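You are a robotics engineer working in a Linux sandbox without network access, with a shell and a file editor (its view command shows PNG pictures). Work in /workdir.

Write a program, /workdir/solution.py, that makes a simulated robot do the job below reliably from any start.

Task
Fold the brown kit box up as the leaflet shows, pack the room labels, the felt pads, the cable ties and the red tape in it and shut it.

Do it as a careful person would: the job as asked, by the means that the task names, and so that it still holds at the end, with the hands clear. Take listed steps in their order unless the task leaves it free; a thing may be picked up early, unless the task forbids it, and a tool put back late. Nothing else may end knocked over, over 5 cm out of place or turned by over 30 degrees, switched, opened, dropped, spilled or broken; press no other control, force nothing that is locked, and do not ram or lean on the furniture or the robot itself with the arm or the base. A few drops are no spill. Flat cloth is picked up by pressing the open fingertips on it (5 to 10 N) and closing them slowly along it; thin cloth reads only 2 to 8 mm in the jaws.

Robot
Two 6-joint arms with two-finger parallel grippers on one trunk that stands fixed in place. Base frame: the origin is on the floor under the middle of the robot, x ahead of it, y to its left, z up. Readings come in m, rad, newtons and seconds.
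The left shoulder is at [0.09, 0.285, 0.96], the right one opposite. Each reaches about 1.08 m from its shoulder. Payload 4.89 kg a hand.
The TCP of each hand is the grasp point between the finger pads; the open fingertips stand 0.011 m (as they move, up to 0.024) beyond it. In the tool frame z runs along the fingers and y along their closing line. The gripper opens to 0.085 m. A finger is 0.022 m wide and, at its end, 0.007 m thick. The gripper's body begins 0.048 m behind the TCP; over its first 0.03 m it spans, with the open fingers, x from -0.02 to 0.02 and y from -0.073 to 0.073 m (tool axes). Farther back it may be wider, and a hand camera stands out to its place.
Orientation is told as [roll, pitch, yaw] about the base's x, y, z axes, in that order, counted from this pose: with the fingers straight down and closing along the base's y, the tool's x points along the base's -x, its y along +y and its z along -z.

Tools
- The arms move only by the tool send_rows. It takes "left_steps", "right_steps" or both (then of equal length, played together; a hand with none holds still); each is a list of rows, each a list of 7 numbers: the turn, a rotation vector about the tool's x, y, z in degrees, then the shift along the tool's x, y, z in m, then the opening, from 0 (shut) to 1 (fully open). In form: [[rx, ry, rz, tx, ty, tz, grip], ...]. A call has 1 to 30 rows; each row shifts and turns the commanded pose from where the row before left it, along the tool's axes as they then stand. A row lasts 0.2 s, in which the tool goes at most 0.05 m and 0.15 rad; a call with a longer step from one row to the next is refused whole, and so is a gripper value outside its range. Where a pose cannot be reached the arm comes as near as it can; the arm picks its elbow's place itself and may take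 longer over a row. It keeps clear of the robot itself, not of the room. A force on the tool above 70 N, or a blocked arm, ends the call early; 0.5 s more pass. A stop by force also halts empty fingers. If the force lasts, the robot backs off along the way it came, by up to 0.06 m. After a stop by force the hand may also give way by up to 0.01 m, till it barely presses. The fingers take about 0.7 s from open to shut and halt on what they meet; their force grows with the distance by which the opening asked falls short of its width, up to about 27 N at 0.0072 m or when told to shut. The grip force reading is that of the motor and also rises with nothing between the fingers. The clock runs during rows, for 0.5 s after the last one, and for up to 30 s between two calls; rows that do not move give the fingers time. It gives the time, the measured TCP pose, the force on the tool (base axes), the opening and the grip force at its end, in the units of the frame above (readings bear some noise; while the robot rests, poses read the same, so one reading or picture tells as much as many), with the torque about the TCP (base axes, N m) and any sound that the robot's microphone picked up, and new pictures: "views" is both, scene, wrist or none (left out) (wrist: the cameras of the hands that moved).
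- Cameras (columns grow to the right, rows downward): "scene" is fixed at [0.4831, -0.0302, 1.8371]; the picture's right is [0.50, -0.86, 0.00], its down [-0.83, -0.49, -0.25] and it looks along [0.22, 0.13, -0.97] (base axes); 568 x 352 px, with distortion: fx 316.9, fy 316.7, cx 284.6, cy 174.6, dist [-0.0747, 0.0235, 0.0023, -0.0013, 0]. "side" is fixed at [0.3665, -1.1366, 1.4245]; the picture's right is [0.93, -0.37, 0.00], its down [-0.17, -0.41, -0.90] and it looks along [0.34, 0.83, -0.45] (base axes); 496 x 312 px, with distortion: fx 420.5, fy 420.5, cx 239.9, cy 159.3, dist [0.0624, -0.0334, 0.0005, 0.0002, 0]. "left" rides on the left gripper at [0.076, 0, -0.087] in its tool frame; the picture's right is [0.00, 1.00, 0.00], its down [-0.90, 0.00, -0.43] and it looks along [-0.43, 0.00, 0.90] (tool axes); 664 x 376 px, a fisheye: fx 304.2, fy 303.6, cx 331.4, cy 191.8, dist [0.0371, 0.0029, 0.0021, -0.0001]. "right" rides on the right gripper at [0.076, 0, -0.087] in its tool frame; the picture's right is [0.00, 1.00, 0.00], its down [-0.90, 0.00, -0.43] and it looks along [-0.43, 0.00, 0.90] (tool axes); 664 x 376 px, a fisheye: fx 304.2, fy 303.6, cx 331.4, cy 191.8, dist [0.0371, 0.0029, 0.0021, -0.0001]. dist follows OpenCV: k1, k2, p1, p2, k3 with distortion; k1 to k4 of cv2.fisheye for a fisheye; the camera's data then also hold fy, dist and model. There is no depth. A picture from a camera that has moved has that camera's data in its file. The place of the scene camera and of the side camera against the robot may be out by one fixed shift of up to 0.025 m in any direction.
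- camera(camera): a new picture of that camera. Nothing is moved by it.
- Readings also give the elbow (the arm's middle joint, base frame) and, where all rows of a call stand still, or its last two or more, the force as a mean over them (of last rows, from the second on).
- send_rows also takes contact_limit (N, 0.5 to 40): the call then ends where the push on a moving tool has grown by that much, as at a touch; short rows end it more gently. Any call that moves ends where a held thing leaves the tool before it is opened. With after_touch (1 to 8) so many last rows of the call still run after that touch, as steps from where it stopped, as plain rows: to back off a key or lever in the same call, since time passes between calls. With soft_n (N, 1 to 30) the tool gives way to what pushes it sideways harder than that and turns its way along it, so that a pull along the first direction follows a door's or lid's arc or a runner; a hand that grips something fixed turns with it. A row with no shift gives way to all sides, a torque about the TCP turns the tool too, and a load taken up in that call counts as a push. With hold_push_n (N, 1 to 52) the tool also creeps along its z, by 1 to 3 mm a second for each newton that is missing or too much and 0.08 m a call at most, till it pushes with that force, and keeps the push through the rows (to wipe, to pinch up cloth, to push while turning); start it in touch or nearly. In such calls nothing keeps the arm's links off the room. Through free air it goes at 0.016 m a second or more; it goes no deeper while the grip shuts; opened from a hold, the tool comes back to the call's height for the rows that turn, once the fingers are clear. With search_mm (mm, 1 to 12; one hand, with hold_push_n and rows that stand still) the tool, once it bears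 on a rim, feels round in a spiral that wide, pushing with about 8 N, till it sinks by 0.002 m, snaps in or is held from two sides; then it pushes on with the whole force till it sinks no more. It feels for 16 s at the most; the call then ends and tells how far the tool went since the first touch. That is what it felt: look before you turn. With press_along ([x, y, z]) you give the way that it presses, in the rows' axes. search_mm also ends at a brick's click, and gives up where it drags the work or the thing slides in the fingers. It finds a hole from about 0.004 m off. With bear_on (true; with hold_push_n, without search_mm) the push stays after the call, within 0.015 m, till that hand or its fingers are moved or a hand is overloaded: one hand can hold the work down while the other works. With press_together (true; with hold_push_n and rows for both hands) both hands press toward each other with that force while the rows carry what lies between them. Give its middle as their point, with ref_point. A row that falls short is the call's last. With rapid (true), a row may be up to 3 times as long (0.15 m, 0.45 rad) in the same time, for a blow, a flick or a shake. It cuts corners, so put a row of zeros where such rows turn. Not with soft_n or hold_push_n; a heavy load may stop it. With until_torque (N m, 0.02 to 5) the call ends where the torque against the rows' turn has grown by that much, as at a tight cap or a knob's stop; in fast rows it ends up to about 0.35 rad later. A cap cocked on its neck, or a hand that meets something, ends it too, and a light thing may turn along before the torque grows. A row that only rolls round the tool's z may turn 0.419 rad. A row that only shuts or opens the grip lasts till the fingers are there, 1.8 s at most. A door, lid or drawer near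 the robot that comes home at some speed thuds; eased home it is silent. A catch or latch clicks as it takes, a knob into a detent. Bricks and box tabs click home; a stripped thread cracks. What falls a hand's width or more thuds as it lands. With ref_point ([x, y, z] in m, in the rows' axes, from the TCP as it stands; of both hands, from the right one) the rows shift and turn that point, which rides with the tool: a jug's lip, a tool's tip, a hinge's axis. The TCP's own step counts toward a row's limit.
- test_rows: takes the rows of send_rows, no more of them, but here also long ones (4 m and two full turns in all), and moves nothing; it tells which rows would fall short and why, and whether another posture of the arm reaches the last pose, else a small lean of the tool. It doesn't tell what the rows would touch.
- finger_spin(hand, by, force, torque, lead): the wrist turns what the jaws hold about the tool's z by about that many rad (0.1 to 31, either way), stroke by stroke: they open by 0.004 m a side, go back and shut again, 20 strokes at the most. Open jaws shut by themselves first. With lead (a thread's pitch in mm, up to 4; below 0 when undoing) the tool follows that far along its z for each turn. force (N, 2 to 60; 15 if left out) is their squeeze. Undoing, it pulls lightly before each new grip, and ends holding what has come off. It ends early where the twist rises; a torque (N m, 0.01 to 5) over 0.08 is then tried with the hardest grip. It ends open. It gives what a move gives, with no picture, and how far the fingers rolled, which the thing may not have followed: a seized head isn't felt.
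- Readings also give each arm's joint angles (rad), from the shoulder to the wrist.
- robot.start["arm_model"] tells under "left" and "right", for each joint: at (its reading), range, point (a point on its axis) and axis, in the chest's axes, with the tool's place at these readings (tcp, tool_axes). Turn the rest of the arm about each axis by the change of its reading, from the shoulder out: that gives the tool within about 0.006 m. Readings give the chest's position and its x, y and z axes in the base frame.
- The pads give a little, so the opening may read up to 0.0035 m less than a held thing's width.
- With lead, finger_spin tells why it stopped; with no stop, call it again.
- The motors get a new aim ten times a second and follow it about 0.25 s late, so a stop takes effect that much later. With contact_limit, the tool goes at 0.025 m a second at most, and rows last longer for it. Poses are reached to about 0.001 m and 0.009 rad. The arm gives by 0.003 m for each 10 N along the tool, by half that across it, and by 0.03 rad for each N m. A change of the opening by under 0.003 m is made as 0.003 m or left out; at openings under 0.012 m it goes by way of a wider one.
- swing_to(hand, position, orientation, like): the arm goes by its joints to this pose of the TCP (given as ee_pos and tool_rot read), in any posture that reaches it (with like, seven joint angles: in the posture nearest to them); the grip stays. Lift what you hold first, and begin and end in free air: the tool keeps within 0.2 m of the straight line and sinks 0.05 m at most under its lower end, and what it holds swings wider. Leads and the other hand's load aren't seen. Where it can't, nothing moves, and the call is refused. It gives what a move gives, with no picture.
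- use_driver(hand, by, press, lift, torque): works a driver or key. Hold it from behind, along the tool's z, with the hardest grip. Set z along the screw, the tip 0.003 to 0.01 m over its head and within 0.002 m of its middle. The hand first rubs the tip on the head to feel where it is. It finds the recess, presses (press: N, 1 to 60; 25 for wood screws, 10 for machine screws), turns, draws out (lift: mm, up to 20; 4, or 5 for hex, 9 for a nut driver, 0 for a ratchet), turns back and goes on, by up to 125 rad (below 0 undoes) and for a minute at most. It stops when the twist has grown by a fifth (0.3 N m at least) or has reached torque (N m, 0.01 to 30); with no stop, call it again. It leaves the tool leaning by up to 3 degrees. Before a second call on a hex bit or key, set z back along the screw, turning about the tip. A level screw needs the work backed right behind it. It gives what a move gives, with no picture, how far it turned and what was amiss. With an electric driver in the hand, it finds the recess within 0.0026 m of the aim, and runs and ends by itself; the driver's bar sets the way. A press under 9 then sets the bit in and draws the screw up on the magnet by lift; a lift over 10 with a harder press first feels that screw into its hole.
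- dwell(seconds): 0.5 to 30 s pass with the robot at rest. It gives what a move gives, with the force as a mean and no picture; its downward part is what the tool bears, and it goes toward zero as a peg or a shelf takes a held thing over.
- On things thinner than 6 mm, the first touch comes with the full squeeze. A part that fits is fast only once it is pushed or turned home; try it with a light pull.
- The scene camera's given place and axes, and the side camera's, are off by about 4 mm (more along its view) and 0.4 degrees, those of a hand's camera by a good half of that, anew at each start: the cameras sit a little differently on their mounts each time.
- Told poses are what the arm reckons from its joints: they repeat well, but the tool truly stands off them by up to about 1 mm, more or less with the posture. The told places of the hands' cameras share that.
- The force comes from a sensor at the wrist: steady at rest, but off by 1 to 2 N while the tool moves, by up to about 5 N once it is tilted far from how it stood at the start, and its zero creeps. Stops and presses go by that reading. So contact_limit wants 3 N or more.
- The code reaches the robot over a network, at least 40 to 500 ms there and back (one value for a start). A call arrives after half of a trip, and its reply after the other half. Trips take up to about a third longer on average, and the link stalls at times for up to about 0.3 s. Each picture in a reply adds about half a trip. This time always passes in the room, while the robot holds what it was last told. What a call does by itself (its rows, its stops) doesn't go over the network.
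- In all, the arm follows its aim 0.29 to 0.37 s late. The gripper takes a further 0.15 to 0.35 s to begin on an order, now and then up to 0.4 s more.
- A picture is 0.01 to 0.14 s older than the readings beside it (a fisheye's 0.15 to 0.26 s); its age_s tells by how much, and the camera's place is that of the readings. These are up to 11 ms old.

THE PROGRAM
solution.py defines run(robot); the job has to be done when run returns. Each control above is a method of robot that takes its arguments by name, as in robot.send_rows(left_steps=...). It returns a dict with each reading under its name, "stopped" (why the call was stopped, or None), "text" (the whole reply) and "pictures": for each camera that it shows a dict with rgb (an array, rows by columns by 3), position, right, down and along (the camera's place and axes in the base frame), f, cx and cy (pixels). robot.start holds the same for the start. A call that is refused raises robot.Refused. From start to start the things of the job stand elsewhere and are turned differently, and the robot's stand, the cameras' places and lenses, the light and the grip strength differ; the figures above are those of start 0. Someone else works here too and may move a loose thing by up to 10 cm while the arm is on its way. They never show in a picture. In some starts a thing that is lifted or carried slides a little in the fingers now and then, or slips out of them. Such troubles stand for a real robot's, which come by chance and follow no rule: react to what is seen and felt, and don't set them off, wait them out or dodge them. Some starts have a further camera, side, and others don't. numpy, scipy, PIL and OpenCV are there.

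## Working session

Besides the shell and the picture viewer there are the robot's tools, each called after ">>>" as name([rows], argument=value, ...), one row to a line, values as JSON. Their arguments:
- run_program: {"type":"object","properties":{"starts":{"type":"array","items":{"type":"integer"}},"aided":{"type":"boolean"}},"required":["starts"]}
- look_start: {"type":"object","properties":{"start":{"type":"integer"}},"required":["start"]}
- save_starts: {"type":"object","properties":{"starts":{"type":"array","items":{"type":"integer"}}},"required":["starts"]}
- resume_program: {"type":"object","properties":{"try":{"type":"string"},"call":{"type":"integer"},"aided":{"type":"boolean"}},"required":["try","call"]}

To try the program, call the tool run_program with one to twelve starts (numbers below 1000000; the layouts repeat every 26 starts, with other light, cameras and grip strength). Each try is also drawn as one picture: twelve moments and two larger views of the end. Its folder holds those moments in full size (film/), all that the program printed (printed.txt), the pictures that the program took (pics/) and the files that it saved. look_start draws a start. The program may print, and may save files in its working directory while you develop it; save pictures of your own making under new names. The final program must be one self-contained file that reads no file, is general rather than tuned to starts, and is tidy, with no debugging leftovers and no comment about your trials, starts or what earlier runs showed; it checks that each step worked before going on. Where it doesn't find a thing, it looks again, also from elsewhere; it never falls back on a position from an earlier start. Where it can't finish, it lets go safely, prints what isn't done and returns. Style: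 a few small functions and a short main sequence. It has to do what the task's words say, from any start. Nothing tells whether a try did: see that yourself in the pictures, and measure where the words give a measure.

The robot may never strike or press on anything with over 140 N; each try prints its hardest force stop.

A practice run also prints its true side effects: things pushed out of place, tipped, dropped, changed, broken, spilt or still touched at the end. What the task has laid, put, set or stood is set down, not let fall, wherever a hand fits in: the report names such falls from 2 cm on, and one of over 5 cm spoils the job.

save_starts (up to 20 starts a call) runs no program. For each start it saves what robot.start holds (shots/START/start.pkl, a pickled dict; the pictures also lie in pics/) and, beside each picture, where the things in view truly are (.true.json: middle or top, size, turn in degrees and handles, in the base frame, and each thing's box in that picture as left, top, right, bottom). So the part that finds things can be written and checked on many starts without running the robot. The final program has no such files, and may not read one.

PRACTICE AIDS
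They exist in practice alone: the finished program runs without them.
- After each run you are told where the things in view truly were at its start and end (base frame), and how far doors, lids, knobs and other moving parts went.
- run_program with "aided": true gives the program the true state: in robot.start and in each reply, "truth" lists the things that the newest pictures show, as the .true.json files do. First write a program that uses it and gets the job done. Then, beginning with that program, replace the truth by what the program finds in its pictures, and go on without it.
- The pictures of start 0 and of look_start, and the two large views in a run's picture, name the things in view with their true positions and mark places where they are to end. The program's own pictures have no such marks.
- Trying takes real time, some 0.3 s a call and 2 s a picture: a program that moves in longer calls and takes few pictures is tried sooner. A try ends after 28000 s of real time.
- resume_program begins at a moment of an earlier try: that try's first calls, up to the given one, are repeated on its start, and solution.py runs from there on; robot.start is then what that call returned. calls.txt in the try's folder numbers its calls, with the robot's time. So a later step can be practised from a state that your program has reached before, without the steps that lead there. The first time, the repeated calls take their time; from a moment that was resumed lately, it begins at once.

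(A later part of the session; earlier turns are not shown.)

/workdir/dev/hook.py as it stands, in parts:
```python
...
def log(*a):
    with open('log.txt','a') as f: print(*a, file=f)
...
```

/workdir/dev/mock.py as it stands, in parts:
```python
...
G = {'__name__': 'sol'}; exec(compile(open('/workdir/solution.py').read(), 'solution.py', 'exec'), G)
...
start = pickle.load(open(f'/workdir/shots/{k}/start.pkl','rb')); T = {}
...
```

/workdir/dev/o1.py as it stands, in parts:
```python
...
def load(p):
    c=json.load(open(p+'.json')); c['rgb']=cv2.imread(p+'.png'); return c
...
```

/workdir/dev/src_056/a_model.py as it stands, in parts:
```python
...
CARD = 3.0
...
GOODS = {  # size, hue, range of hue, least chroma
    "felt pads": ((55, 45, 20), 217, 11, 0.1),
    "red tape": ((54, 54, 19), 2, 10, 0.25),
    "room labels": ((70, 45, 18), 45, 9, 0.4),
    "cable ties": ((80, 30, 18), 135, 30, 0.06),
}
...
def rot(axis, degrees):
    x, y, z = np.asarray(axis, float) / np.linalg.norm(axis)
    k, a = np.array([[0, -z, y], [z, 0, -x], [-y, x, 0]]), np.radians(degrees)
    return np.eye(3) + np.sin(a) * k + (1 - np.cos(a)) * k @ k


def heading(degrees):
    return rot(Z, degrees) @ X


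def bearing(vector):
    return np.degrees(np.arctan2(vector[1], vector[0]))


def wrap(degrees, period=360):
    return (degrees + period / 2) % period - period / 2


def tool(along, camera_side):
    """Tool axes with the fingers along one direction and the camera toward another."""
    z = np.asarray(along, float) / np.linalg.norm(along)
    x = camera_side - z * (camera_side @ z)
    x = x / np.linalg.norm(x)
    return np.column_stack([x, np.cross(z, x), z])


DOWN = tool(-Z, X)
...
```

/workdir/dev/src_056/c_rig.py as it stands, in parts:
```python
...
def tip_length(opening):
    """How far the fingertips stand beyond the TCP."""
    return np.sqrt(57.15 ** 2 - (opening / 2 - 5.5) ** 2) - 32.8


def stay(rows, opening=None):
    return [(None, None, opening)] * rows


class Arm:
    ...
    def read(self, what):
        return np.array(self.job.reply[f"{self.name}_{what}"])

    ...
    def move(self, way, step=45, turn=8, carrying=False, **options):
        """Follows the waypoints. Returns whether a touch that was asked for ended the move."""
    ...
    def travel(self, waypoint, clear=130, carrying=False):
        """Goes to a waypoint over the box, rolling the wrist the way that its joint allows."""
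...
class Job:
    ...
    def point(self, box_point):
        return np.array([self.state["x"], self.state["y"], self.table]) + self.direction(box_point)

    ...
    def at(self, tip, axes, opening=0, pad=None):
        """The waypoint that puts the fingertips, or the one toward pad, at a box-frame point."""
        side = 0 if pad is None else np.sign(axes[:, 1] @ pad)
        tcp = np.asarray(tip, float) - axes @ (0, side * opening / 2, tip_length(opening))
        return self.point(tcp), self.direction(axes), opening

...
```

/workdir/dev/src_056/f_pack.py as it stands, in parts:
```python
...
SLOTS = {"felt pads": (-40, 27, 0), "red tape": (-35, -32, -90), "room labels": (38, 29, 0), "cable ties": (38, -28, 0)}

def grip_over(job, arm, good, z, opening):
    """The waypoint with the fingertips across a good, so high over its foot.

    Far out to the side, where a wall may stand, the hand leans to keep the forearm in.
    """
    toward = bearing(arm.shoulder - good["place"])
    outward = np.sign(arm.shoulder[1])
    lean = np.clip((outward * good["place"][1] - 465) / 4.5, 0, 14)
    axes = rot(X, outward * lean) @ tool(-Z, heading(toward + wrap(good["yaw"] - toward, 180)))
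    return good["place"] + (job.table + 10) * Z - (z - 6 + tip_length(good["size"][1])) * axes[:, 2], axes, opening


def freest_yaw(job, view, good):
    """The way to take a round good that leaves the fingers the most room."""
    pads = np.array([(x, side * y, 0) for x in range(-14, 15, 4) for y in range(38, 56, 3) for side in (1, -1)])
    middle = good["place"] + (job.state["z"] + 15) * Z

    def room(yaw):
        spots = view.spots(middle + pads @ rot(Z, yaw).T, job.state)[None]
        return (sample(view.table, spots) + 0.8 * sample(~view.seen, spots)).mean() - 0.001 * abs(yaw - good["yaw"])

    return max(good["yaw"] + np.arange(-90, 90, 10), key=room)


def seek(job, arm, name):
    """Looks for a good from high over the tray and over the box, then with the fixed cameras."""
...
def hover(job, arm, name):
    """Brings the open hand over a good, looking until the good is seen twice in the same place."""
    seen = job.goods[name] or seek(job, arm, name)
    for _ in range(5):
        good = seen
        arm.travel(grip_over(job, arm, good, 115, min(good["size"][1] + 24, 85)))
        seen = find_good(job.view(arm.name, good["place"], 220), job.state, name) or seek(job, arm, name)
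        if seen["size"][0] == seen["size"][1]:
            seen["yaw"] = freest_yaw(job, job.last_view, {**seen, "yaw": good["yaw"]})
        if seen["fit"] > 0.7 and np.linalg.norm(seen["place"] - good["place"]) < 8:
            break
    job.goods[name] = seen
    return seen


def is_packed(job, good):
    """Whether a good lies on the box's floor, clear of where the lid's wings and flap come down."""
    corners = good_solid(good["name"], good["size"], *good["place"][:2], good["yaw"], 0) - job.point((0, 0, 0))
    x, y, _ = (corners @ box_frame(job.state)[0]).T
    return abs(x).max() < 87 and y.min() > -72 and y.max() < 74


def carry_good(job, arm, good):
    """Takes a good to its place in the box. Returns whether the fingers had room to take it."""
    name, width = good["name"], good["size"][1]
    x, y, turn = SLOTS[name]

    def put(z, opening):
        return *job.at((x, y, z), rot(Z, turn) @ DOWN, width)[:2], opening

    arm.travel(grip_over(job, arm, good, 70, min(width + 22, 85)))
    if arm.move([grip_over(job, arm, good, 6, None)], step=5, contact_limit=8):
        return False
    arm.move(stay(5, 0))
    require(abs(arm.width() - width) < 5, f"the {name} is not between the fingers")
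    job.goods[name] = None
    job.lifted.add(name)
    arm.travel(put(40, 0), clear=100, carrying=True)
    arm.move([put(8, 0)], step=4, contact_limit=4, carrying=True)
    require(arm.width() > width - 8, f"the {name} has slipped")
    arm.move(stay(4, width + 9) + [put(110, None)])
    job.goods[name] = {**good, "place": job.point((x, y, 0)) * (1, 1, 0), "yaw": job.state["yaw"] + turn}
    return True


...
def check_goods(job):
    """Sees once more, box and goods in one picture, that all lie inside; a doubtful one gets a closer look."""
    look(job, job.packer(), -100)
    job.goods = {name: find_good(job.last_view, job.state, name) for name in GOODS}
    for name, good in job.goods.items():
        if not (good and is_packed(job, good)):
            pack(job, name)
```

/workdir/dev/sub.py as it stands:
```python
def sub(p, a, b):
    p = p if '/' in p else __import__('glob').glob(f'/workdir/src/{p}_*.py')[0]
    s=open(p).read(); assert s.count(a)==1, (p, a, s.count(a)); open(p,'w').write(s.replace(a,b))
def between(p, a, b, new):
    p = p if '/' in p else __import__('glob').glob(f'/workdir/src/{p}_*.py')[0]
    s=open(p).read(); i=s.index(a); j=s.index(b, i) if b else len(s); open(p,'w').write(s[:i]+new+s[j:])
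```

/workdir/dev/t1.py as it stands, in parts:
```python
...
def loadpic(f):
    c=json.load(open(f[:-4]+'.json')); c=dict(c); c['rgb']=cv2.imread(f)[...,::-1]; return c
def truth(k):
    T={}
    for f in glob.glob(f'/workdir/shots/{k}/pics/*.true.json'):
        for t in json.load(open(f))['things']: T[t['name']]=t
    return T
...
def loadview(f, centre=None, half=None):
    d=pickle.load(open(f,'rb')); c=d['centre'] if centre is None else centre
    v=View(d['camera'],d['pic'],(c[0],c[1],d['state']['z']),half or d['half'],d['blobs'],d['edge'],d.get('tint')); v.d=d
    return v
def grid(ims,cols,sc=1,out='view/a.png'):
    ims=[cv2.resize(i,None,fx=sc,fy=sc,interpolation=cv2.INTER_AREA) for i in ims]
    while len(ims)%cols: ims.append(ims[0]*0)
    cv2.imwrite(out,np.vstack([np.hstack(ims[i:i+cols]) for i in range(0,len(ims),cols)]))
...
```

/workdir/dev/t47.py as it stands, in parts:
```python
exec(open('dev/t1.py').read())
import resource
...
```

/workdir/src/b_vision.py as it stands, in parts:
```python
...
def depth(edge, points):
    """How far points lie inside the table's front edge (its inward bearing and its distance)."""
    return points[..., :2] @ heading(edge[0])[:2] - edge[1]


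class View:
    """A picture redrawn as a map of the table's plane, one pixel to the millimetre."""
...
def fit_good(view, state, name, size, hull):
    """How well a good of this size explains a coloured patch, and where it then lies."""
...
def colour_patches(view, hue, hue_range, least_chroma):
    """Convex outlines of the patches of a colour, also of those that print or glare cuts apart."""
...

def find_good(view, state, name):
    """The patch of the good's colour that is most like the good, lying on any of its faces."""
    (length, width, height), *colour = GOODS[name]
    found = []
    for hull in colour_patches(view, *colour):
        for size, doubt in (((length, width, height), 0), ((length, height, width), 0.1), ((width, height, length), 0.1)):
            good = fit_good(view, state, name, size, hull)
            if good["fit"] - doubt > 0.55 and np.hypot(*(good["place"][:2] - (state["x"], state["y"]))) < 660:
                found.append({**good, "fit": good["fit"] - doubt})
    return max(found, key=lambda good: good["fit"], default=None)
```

View /workdir/view/a.png

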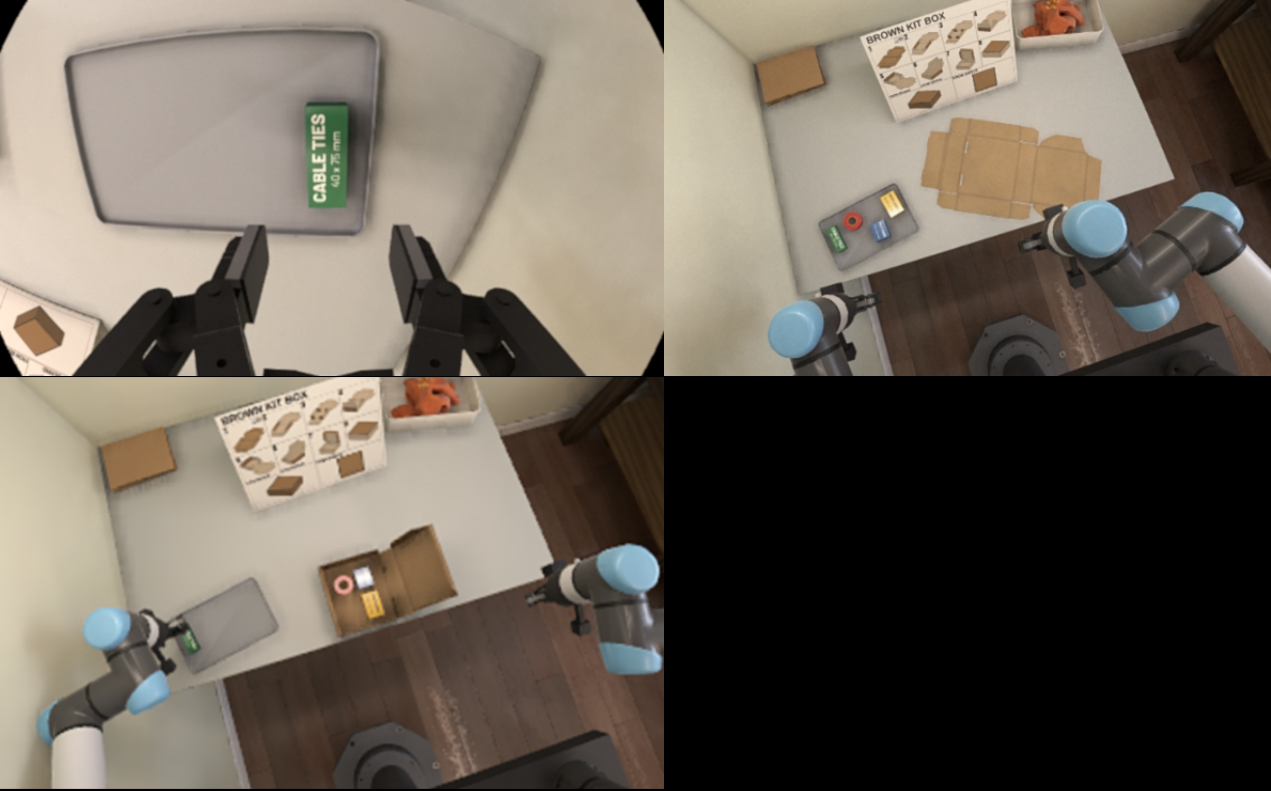

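```bash
cd /workdir && sed -n 1,70p dev/mock.py | cut -c1-220; python3 - <<'E'
import pickle,numpy as np
np.set_printoptions(precision=3,suppress=True,linewidth=200)
s=pickle.load(open('shots/25/start.pkl','rb')); m=s['arm_model']['left']
for k in m: print(k,np.array(m[k]))
print(s['left_elbow'],s['chest position'])
E
```

```text
"""Kinematic stand-in for the robot: row limits, reach, joint ranges, crude pictures drawn from the program's belief."""
import sys, os, pickle, json, glob, numpy as np, cv2
from scipy.spatial.transform import Rotation as Rot
import arms; GAP = {}
k = int(sys.argv[1]); os.makedirs('/tmp/mock', exist_ok=True)
G = {'__name__': 'sol'}; exec(compile(open('/workdir/solution.py').read(), 'solution.py', 'exec'), G)
os.chdir('/tmp/mock'); open('log.txt','w')
start = pickle.load(open(f'/workdir/shots/{k}/start.pkl','rb')); T = {}
for f in glob.glob(f'/workdir/shots/{k}/pics/*.true.json'):
    for t in json.load(open(f))['things']: T[t['name']] = t
R0 = np.diag([-1.,1,-1]); JOB = []
_i = G['Job'].__init__
def init(self, robot): _i(self, robot); JOB.append(self)
G['Job'].__init__ = init
def fkj(m, q):
    R, t, ax, pt = np.eye(3), np.zeros(3), [], []
    for i in (0,1,3,4,5,6):
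        a, p = np.array(m['axis'][i]), np.array(m['point'][i]); ax.append(R@a); pt.append(t+R@p)
        Q = G['rot'](a, np.degrees(q[len(ax)-1]-m['at'][i])); t = t+R@(p-Q@p); R = R@Q
    p = t+R@m['tcp']
    return p+[0,0,0.96], R@np.array(m['tool_axes']).T, np.array([[*np.cross(a,p-c),*a] for a,c in zip(ax,pt)]).T
def ik(m, q, p, R):
    lo, hi = np.array([m['range'][i] for i in (0,1,3,4,5,6)]).T
    for it in range(25):
        P, Q, J = fkj(m, q); e = np.r_[p-P, Rot.from_matrix(R@Q.T).as_rotvec()]
        if np.abs(e).max() < 2e-4: break
        q = np.clip(q+np.linalg.solve(J.T@J+1e-5*np.eye(6), J.T@e).clip(-.3,.3), lo, hi)
    return q, np.abs(e).max()
def where():
    f = sys._getframe(); out = []
    while f:
        if f.f_code.co_filename == 'solution.py': out.append('%s:%d' % (f.f_code.co_name, f.f_lineno))
        f = f.f_back
    return '<'.join(out[:4])
class Robot:
    class Refused(Exception): pass
    def __init__(s):
        s.start = dict(start, truth=list(T.values())); s.t = 0; s.calls = 0; s.pics = 0; s.warned = set()
        s.p = {h: np.array(start[h+'_ee_pos']) for h in ('left','right')}; s.R = {h: Rot.from_euler('xyz', start[h+'_tool_rot']).as_matrix()@R0 for h in s.p}
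        s.w = {h: 0.085 for h in s.p}; s.q = {h: np.array(start['arm_model'][h]['at'])[[0,1,3,4,5,6]] for h in s.p}
    def warn(s, what, more):
        key = (what, where())
        if key not in s.warned: s.warned.add(key); print('  WARN', what, more, where())
    def reply(s, stopped=None):
        r = dict(stopped=stopped, text='heard: click, click', clock=s.t)
        for h in s.p:
            r.update({h+'_ee_pos': s.p[h].tolist(), h+'_tool_rot': Rot.from_matrix(s.R[h]@R0.T).as_euler('xyz').tolist(), h+'_force': [0.,0,0], h+'_moment': [0.,0,0], h+'_gripper_width': s.w[h]})
        return r
    def send_rows(s, views=None, contact_limit=None, **kw):
        s.calls += 1
        for h in s.p:
            rows = kw.get(h+'_steps') or []
            assert len(rows) <= 30
            for r in rows:
                assert np.linalg.norm(r[:3]) <= np.degrees(.15) and np.linalg.norm(r[3:6]) <= .05 and 0 <= r[6] <= 1, r
                s.p[h] = s.p[h]+s.R[h]@r[3:6]; s.R[h] = s.R[h]@Rot.from_rotvec(r[:3], degrees=True).as_matrix(); s.w[h] = r[6]*.085; s.t += .2
                s.q[h], e = ik(start['arm_model'][h], s.q[h], s.p[h], s.R[h])
                if e > 2e-3: s.warn('unreachable '+h, (np.round(s.p[h],3), np.round(s.q[h],2)))
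                elif s.q[h][2] < 0.25 or abs(s.q[h][5]) > 2.9 or abs(np.sin(s.q[h][4])) < .25: s.warn('near limit '+h, np.round(s.q[h],2))
                s.apart()
                if contact_limit and s.p[h][2]+s.R[h][2,2]*G['tip_length'](1000*s.w[h])/1000 < .7435: return s.reply('as much as was asked')
        s.t += .7
        return s.reply()
    def balls(s, h):
        w = s.w[h]*500; b = [(0,0,-55,25),(0,0,-100,40),(84,-20,-98,19),(84,20,-98,19),(0,0,-160,42),(0,0,-200,45),(0,0,-242,60)]
        for e in (1,-1): b += [(0,e*(w+3),15,8),(0,e*(w+5),-5,11),(0,e*(w+10),-25,16),(0,e*min(w+42,56),-58,18)]
        b = np.array(b, float); return s.p[h]*1000+b[:,:3]@s.R[h].T, b[:,3]
    def apart(s):
        (a, ra), (b, rb) = s.balls('left'), s.balls('right')
        d = (np.linalg.norm(a[:,None]-b[None], axis=2)-ra[:,None]-rb[None]).min()
at [-0.222  0.309  0.     1.508  1.817  1.571 -0.221]
range [[-2.967  2.967]
 [-1.658  1.955]
 [ 0.     0.   ]
 [ 0.035  2.862]
 [-1.152  4.765]
 [-2.967  2.967]
 [-3.054  3.054]]
point [[0.06  0.42  0.   ]
 [0.09  0.285 0.   ]
 [0.09  0.285 0.   ]
 [0.188 0.442 0.405]
 [0.558 0.525 0.309]
 [0.586 0.401 0.309]
 [0.684 0.423 0.209]]
axis [[ 0.     0.    -1.   ]
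 [-0.22   0.976  0.   ]
 [ 0.     0.     0.   ]
 [-0.22   0.976  0.   ]
 [ 0.22  -0.976  0.   ]
 [ 0.976  0.22  -0.001]
 [ 0.001  0.     1.   ]]
slides [False False False False False False False]
tcp [0.684 0.423 0.067]
tool_axes [[-1.    -0.001  0.001]
 [-0.001  1.    -0.   ]
 [-0.001 -0.    -1.   ]]
[0.1882, 0.4421, 1.365] [-0.0001, 0.0001, 0.96]
```

```bash
cd /workdir && cat > dev/t48.py <<'E'
exec(open('dev/t1.py').read())
ims=[]
for k in range(26):
    if k in (3,24): continue
    pic=loadpic(f'shots/{k}/pics/000_scene.png'); T=truth(k)
    v=View('scene',pic,(850,500,740),300)
    a=np.clip(v.rgb[...,::-1]*190,0,255).astype(np.uint8).copy()
    for y in range(400,800,50): cv2.line(a,(0,int(y-v.corner[1])),(40,int(y-v.corner[1])),(0,0,255) if y%100==0 else (255,0,0),2)
    a=cv2.rotate(cv2.flip(a,0),cv2.ROTATE_90_COUNTERCLOCKWISE)[150:]
    ym=max(T[n]['centre'][1] for n in GOODS if n in T)
    cv2.putText(a,'%d: %d'%(k,ym*1000),(330,50),0,1.5,(0,0,0),3); ims.append(a)
grid(ims,6,0.36)
E
python3 dev/t48.py
```

```text
(no output)
```

View /workdir/view/a.png

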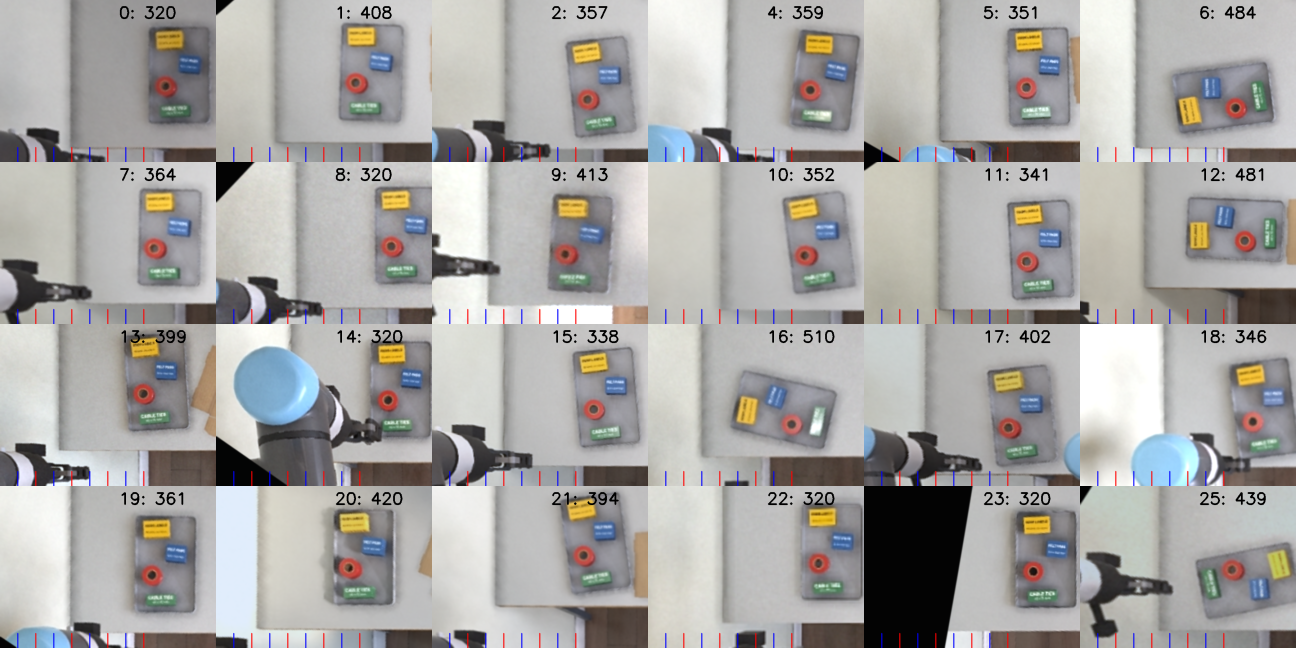

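```bash
cd /workdir && cat > dev/t49.py <<'E'
exec(open('dev/t1.py').read())
import os
seen={}
for d in sorted(glob.glob('runs/0[45]*_start*'),reverse=True):
    k=int(d.split('start')[1])%26
    if k in seen or k in (3,24): continue
    best=None
    for f in sorted(glob.glob(d+'/v0[2-4]*.pkl')):
        q=pickle.load(open(f,'rb'))
        if q['camera']=='left' and q['half']==220 and (best is None or q['centre'][1]>best[0]): best=(q['centre'][1],f)
    if best: seen[k]=best
for k,(y,f) in sorted(seen.items()):
    v=loadview(f,(760,520),200); g=v.rgb.mean(2); w=np.log(v.rgb[...,0]/v.rgb[...,2])
    m=v.seen.copy(); m[:,:100]=0; m[:,300:]=0
    n=m.sum(1); prof=(g*m).sum(1)/np.maximum(n,1); pw=(w*m).sum(1)/np.maximum(n,1)
    s=np.abs(prof[6:]-prof[:-6])+2*np.abs(pw[6:]-pw[:-6]); s[(n[6:]<40)|(n[:-6]<40)]=0
    ys=np.arange(len(s))+3+v.corner[1]; s[ys<max(y+80,540)]=0
    print(k,'good y %.0f'%y,'end y %.0f'%ys[s.argmax()],'%.2f'%s.max(),'gap %.0f'%(ys[s.argmax()]-y))
E
python3 dev/t49.py
```

```text
0 good y 321 end y 323 0.00 gap 2
1 good y 409 end y 644 0.23 gap 235
2 good y 357 end y 323 0.00 gap -34
4 good y 359 end y 602 0.14 gap 243
5 good y 356 end y 323 0.00 gap -33
6 good y 483 end y 649 0.23 gap 166
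7 good y 365 end y 323 0.00 gap -42
8 good y 321 end y 596 0.22 gap 275
9 good y 414 end y 662 0.11 gap 248
10 good y 352 end y 323 0.00 gap -29
11 good y 345 end y 598 0.21 gap 253
12 good y 482 end y 649 0.30 gap 167
13 good y 399 end y 647 0.36 gap 248
14 good y 322 end y 594 0.27 gap 272
15 good y 340 end y 323 0.00 gap -17
16 good y 510 end y 652 0.45 gap 142
17 good y 403 end y 323 0.00 gap -80
18 good y 346 end y 323 0.00 gap -23
19 good y 361 end y 323 0.00 gap -38
20 good y 420 end y 540 0.02 gap 120
21 good y 395 end y 323 0.00 gap -72
22 good y 321 end y 602 0.14 gap 281
23 good y 321 end y 323 0.00 gap 2
25 good y 442 end y 598 0.27 gap 156
```

```bash
cd /workdir && python3 - <<'E'
exec(open('dev/sub.py').read())
between('f','def grip_over','def freest_yaw','''def grip_over(job, arm, good, z, opening):
    """The waypoint with the fingertips across a good, so high over its foot.

    Far out to the left, where a wall may stand, the hand leans to keep the forearm in.
    """
    toward = bearing(arm.shoulder - good["place"])
    lean = np.clip((good["place"][1] - 420) / 4.2, 0, 13)
    axes = rot(X, lean) @ tool(-Z, heading(toward + wrap(good["yaw"] - toward, 180)))
    tips = good["place"] + (job.table + CARD + max(z, 3 + abs(axes[2, 1]) * opening / 2)) * Z
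    return tips - tip_length(good["size"][1]) * axes[:, 2], axes, opening


''')
between('f','''    x, y, turn = SLOTS[name]''','''    arm.move(stay(5, 0))''','''    x, y, turn = SLOTS[name]
    grip = grip_over(job, arm, good, 7, min(width + 22, 85))
    pitch = -np.degrees(np.arcsin(grip[1][2, 0]))

    def put(z, opening):
        return *job.at((x, y, z), rot(Z, turn) @ rot(Y, pitch) @ DOWN, width)[:2], opening

    arm.travel(grip_over(job, arm, good, 70, grip[2]))
    if arm.move([grip], step=5, contact_limit=8):
        return False
''')
sub('f','''    seen = job.goods[name] or seek(job, arm, name)
    for _ in range(5):''','''    seen = job.goods.pop(name, None) or seek(job, arm, name)
    for _ in range(5):''')
sub('f','''    job.goods[name] = None
    job.lifted.add(name)''','''    del job.goods[name]
    job.lifted.add(name)''')
import re,glob
for f in glob.glob('src/[df]_*.py'):
    s=open(f).read(); s=re.sub(r'find_good\((.*?), job\.state, name\)',r'find_good(job, \1, name)',s); open(f,'w').write(s)
between('b','def find_good','','''def find_good(job, view, name):
    """The patch on the table that is most like the good, lying on any of its faces."""
    (length, width, height), *colour = GOODS[name]
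    found = []
    for hull in colour_patches(view, *colour):
        for size, doubt in (((length, width, height), 0), ((length, height, width), 0.1), ((width, height, length), 0.1)):
            good = fit_good(view, job.state, name, size, hull)
            near = np.linalg.norm((good["place"] - job.point((0, 0, 0)))[:2]) < 660
            if good["fit"] - doubt > 0.55 and near and depth(job.edge, good["place"]) > 0:
                found.append({**good, "fit": good["fit"] - doubt})
    return max(found, key=lambda good: good["fit"], default=None)

''')
sub('f','''    for name, good in job.goods.items():
        if not (good and is_packed(job, good)):''','''    for name, good in list(job.goods.items()):
        if not (good and is_packed(job, good)):''')
E
grep -n 'find_good\|job.goods' src/*.py dev/mock.py dev/hook.py | cut -c1-170
```

```text
src/b_vision.py:240:def find_good(job, view, name):
src/d_find.py:109:        job.goods[name] = find_good(job, scene, name)
src/e_fold.py:22:    goods = [good["place"] @ along for good in job.goods.values() if good]
src/f_pack.py:168:        good = find_good(job, job.view(arm.name, point), name)
src/f_pack.py:173:        good = find_good(job, job.view(camera, point, 600), name)
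src/f_pack.py:181:    seen = job.goods.pop(name, None) or seek(job, arm, name)
src/f_pack.py:185:        seen = find_good(job, job.view(arm.name, good["place"], 220), name) or seek(job, arm, name)
src/f_pack.py:190:    job.goods[name] = seen
src/f_pack.py:216:    del job.goods[name]
src/f_pack.py:222:    job.goods[name] = {**good, "place": job.point((x, y, 0)) * (1, 1, 0), "yaw": job.state["yaw"] + turn}
src/f_pack.py:252:    job.goods = {name: find_good(job, job.last_view, name) for name in GOODS}
src/f_pack.py:253:    for name, good in list(job.goods.items()):
dev/mock.py:93:            g = job.goods.get(n)
dev/hook.py:60:        finally: pickle.dump(dict(state=job.state, table=job.table, stance=job.stance is ASKEW, edge=job.edge, goods=job.goods, tints=job.tints, set_folds=
```

```bash
cd /workdir && sed -n 86,104p dev/mock.py | cut -c1-200; dev/mk; python3 dev/mock.py 25 | tail -5
```

```text
            if (z > 10).sum() > 3: cv2.fillConvexPoly(im, cv2.convexHull(np.round(uv[z>10]*8).astype(np.int32)), col, cv2.LINE_AA, 3)
        th, D = (-45, 600) if k in (3,24) else (0, float(os.environ.get('EDGE', 630))); Q = G['rot']([0,0,1], th)
        for d in range(0,600,100):
            for e in range(-700,600,100): fill([Q@(D+d+a,e+b,740) for a in (0,101) for b in (0,101)], (150,150,150))
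        for sol in G['box_solids'](dict(job.state, z=740)): fill(sol, (160,120,80))
        for n, col in (('room labels',(220,170,20)),('felt pads',(40,80,170)),('cable ties',(40,130,60)),('red tape',(180,35,30))):
            t = T[n]; c = np.array(t['centre'])*1000; Q = G['rot']([0,0,1], t['yaw']); sz = np.array(t['size'])*500
            g = job.goods.get(n)
            if g and np.linalg.norm(g['place'][:2]-c[:2]) > 60: c = g['place']+[0,0,752]; Q = G['rot']([0,0,1], g['yaw'])
            if n == 'red tape': fill([c+[27*np.cos(a),27*np.sin(a),z] for a in np.arange(0,6.28,.4) for z in (-9.5,9.5)], col)
            else: fill([c+Q@(sz*[a,b,z]) for a in (1,-1) for b in (1,-1) for z in (1,-1)], col)
        pic['rgb'] = im
        return dict(stopped=None, text='', clock=s.t, pictures={camera: pic})
if 'require' in G and not os.environ.get('STRICT'): G['require'] = lambda *a: None
G['MOCK'] = True; G['MOCK_T'] = T
r = Robot(); G['run'](r); print('mock done: t=%.0f calls=%d pics=%d' % (r.t, r.calls, r.pics))
for w, g in GAP.items(): print('gap', g, w)
pack felt pads: the felt pads does not lie in the box
pack felt pads: the felt pads does not lie in the box
pack felt pads: the felt pads does not lie in the box
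Not done: pack felt pads, and the steps after it.
mock done: t=1083 calls=368 pics=89
```

```bash
cd /workdir && python3 - <<'E'
exec(open('dev/sub.py').read())
sub('dev/mock.py','''            g = job.goods.get(n)
''','''            g = MEM.get(n)
''')
sub('dev/mock.py','''G['MOCK'] = True;''','''MEM = {}; _cg = G['carry_good']
def cg(job, arm, good):
    r = _cg(job, arm, good); MEM[good['name']] = job.goods.get(good['name']); return r
G['carry_good'] = cg
G['MOCK'] = True;''')
E
python3 dev/mock.py 25 | tail -3; python3 dev/mock.py 16 | tail -3
```

```text
The box is folded, packed and shut.
mock done: t=780 calls=251 pics=43
The box is folded, packed and shut.
mock done: t=757 calls=248 pics=44
```

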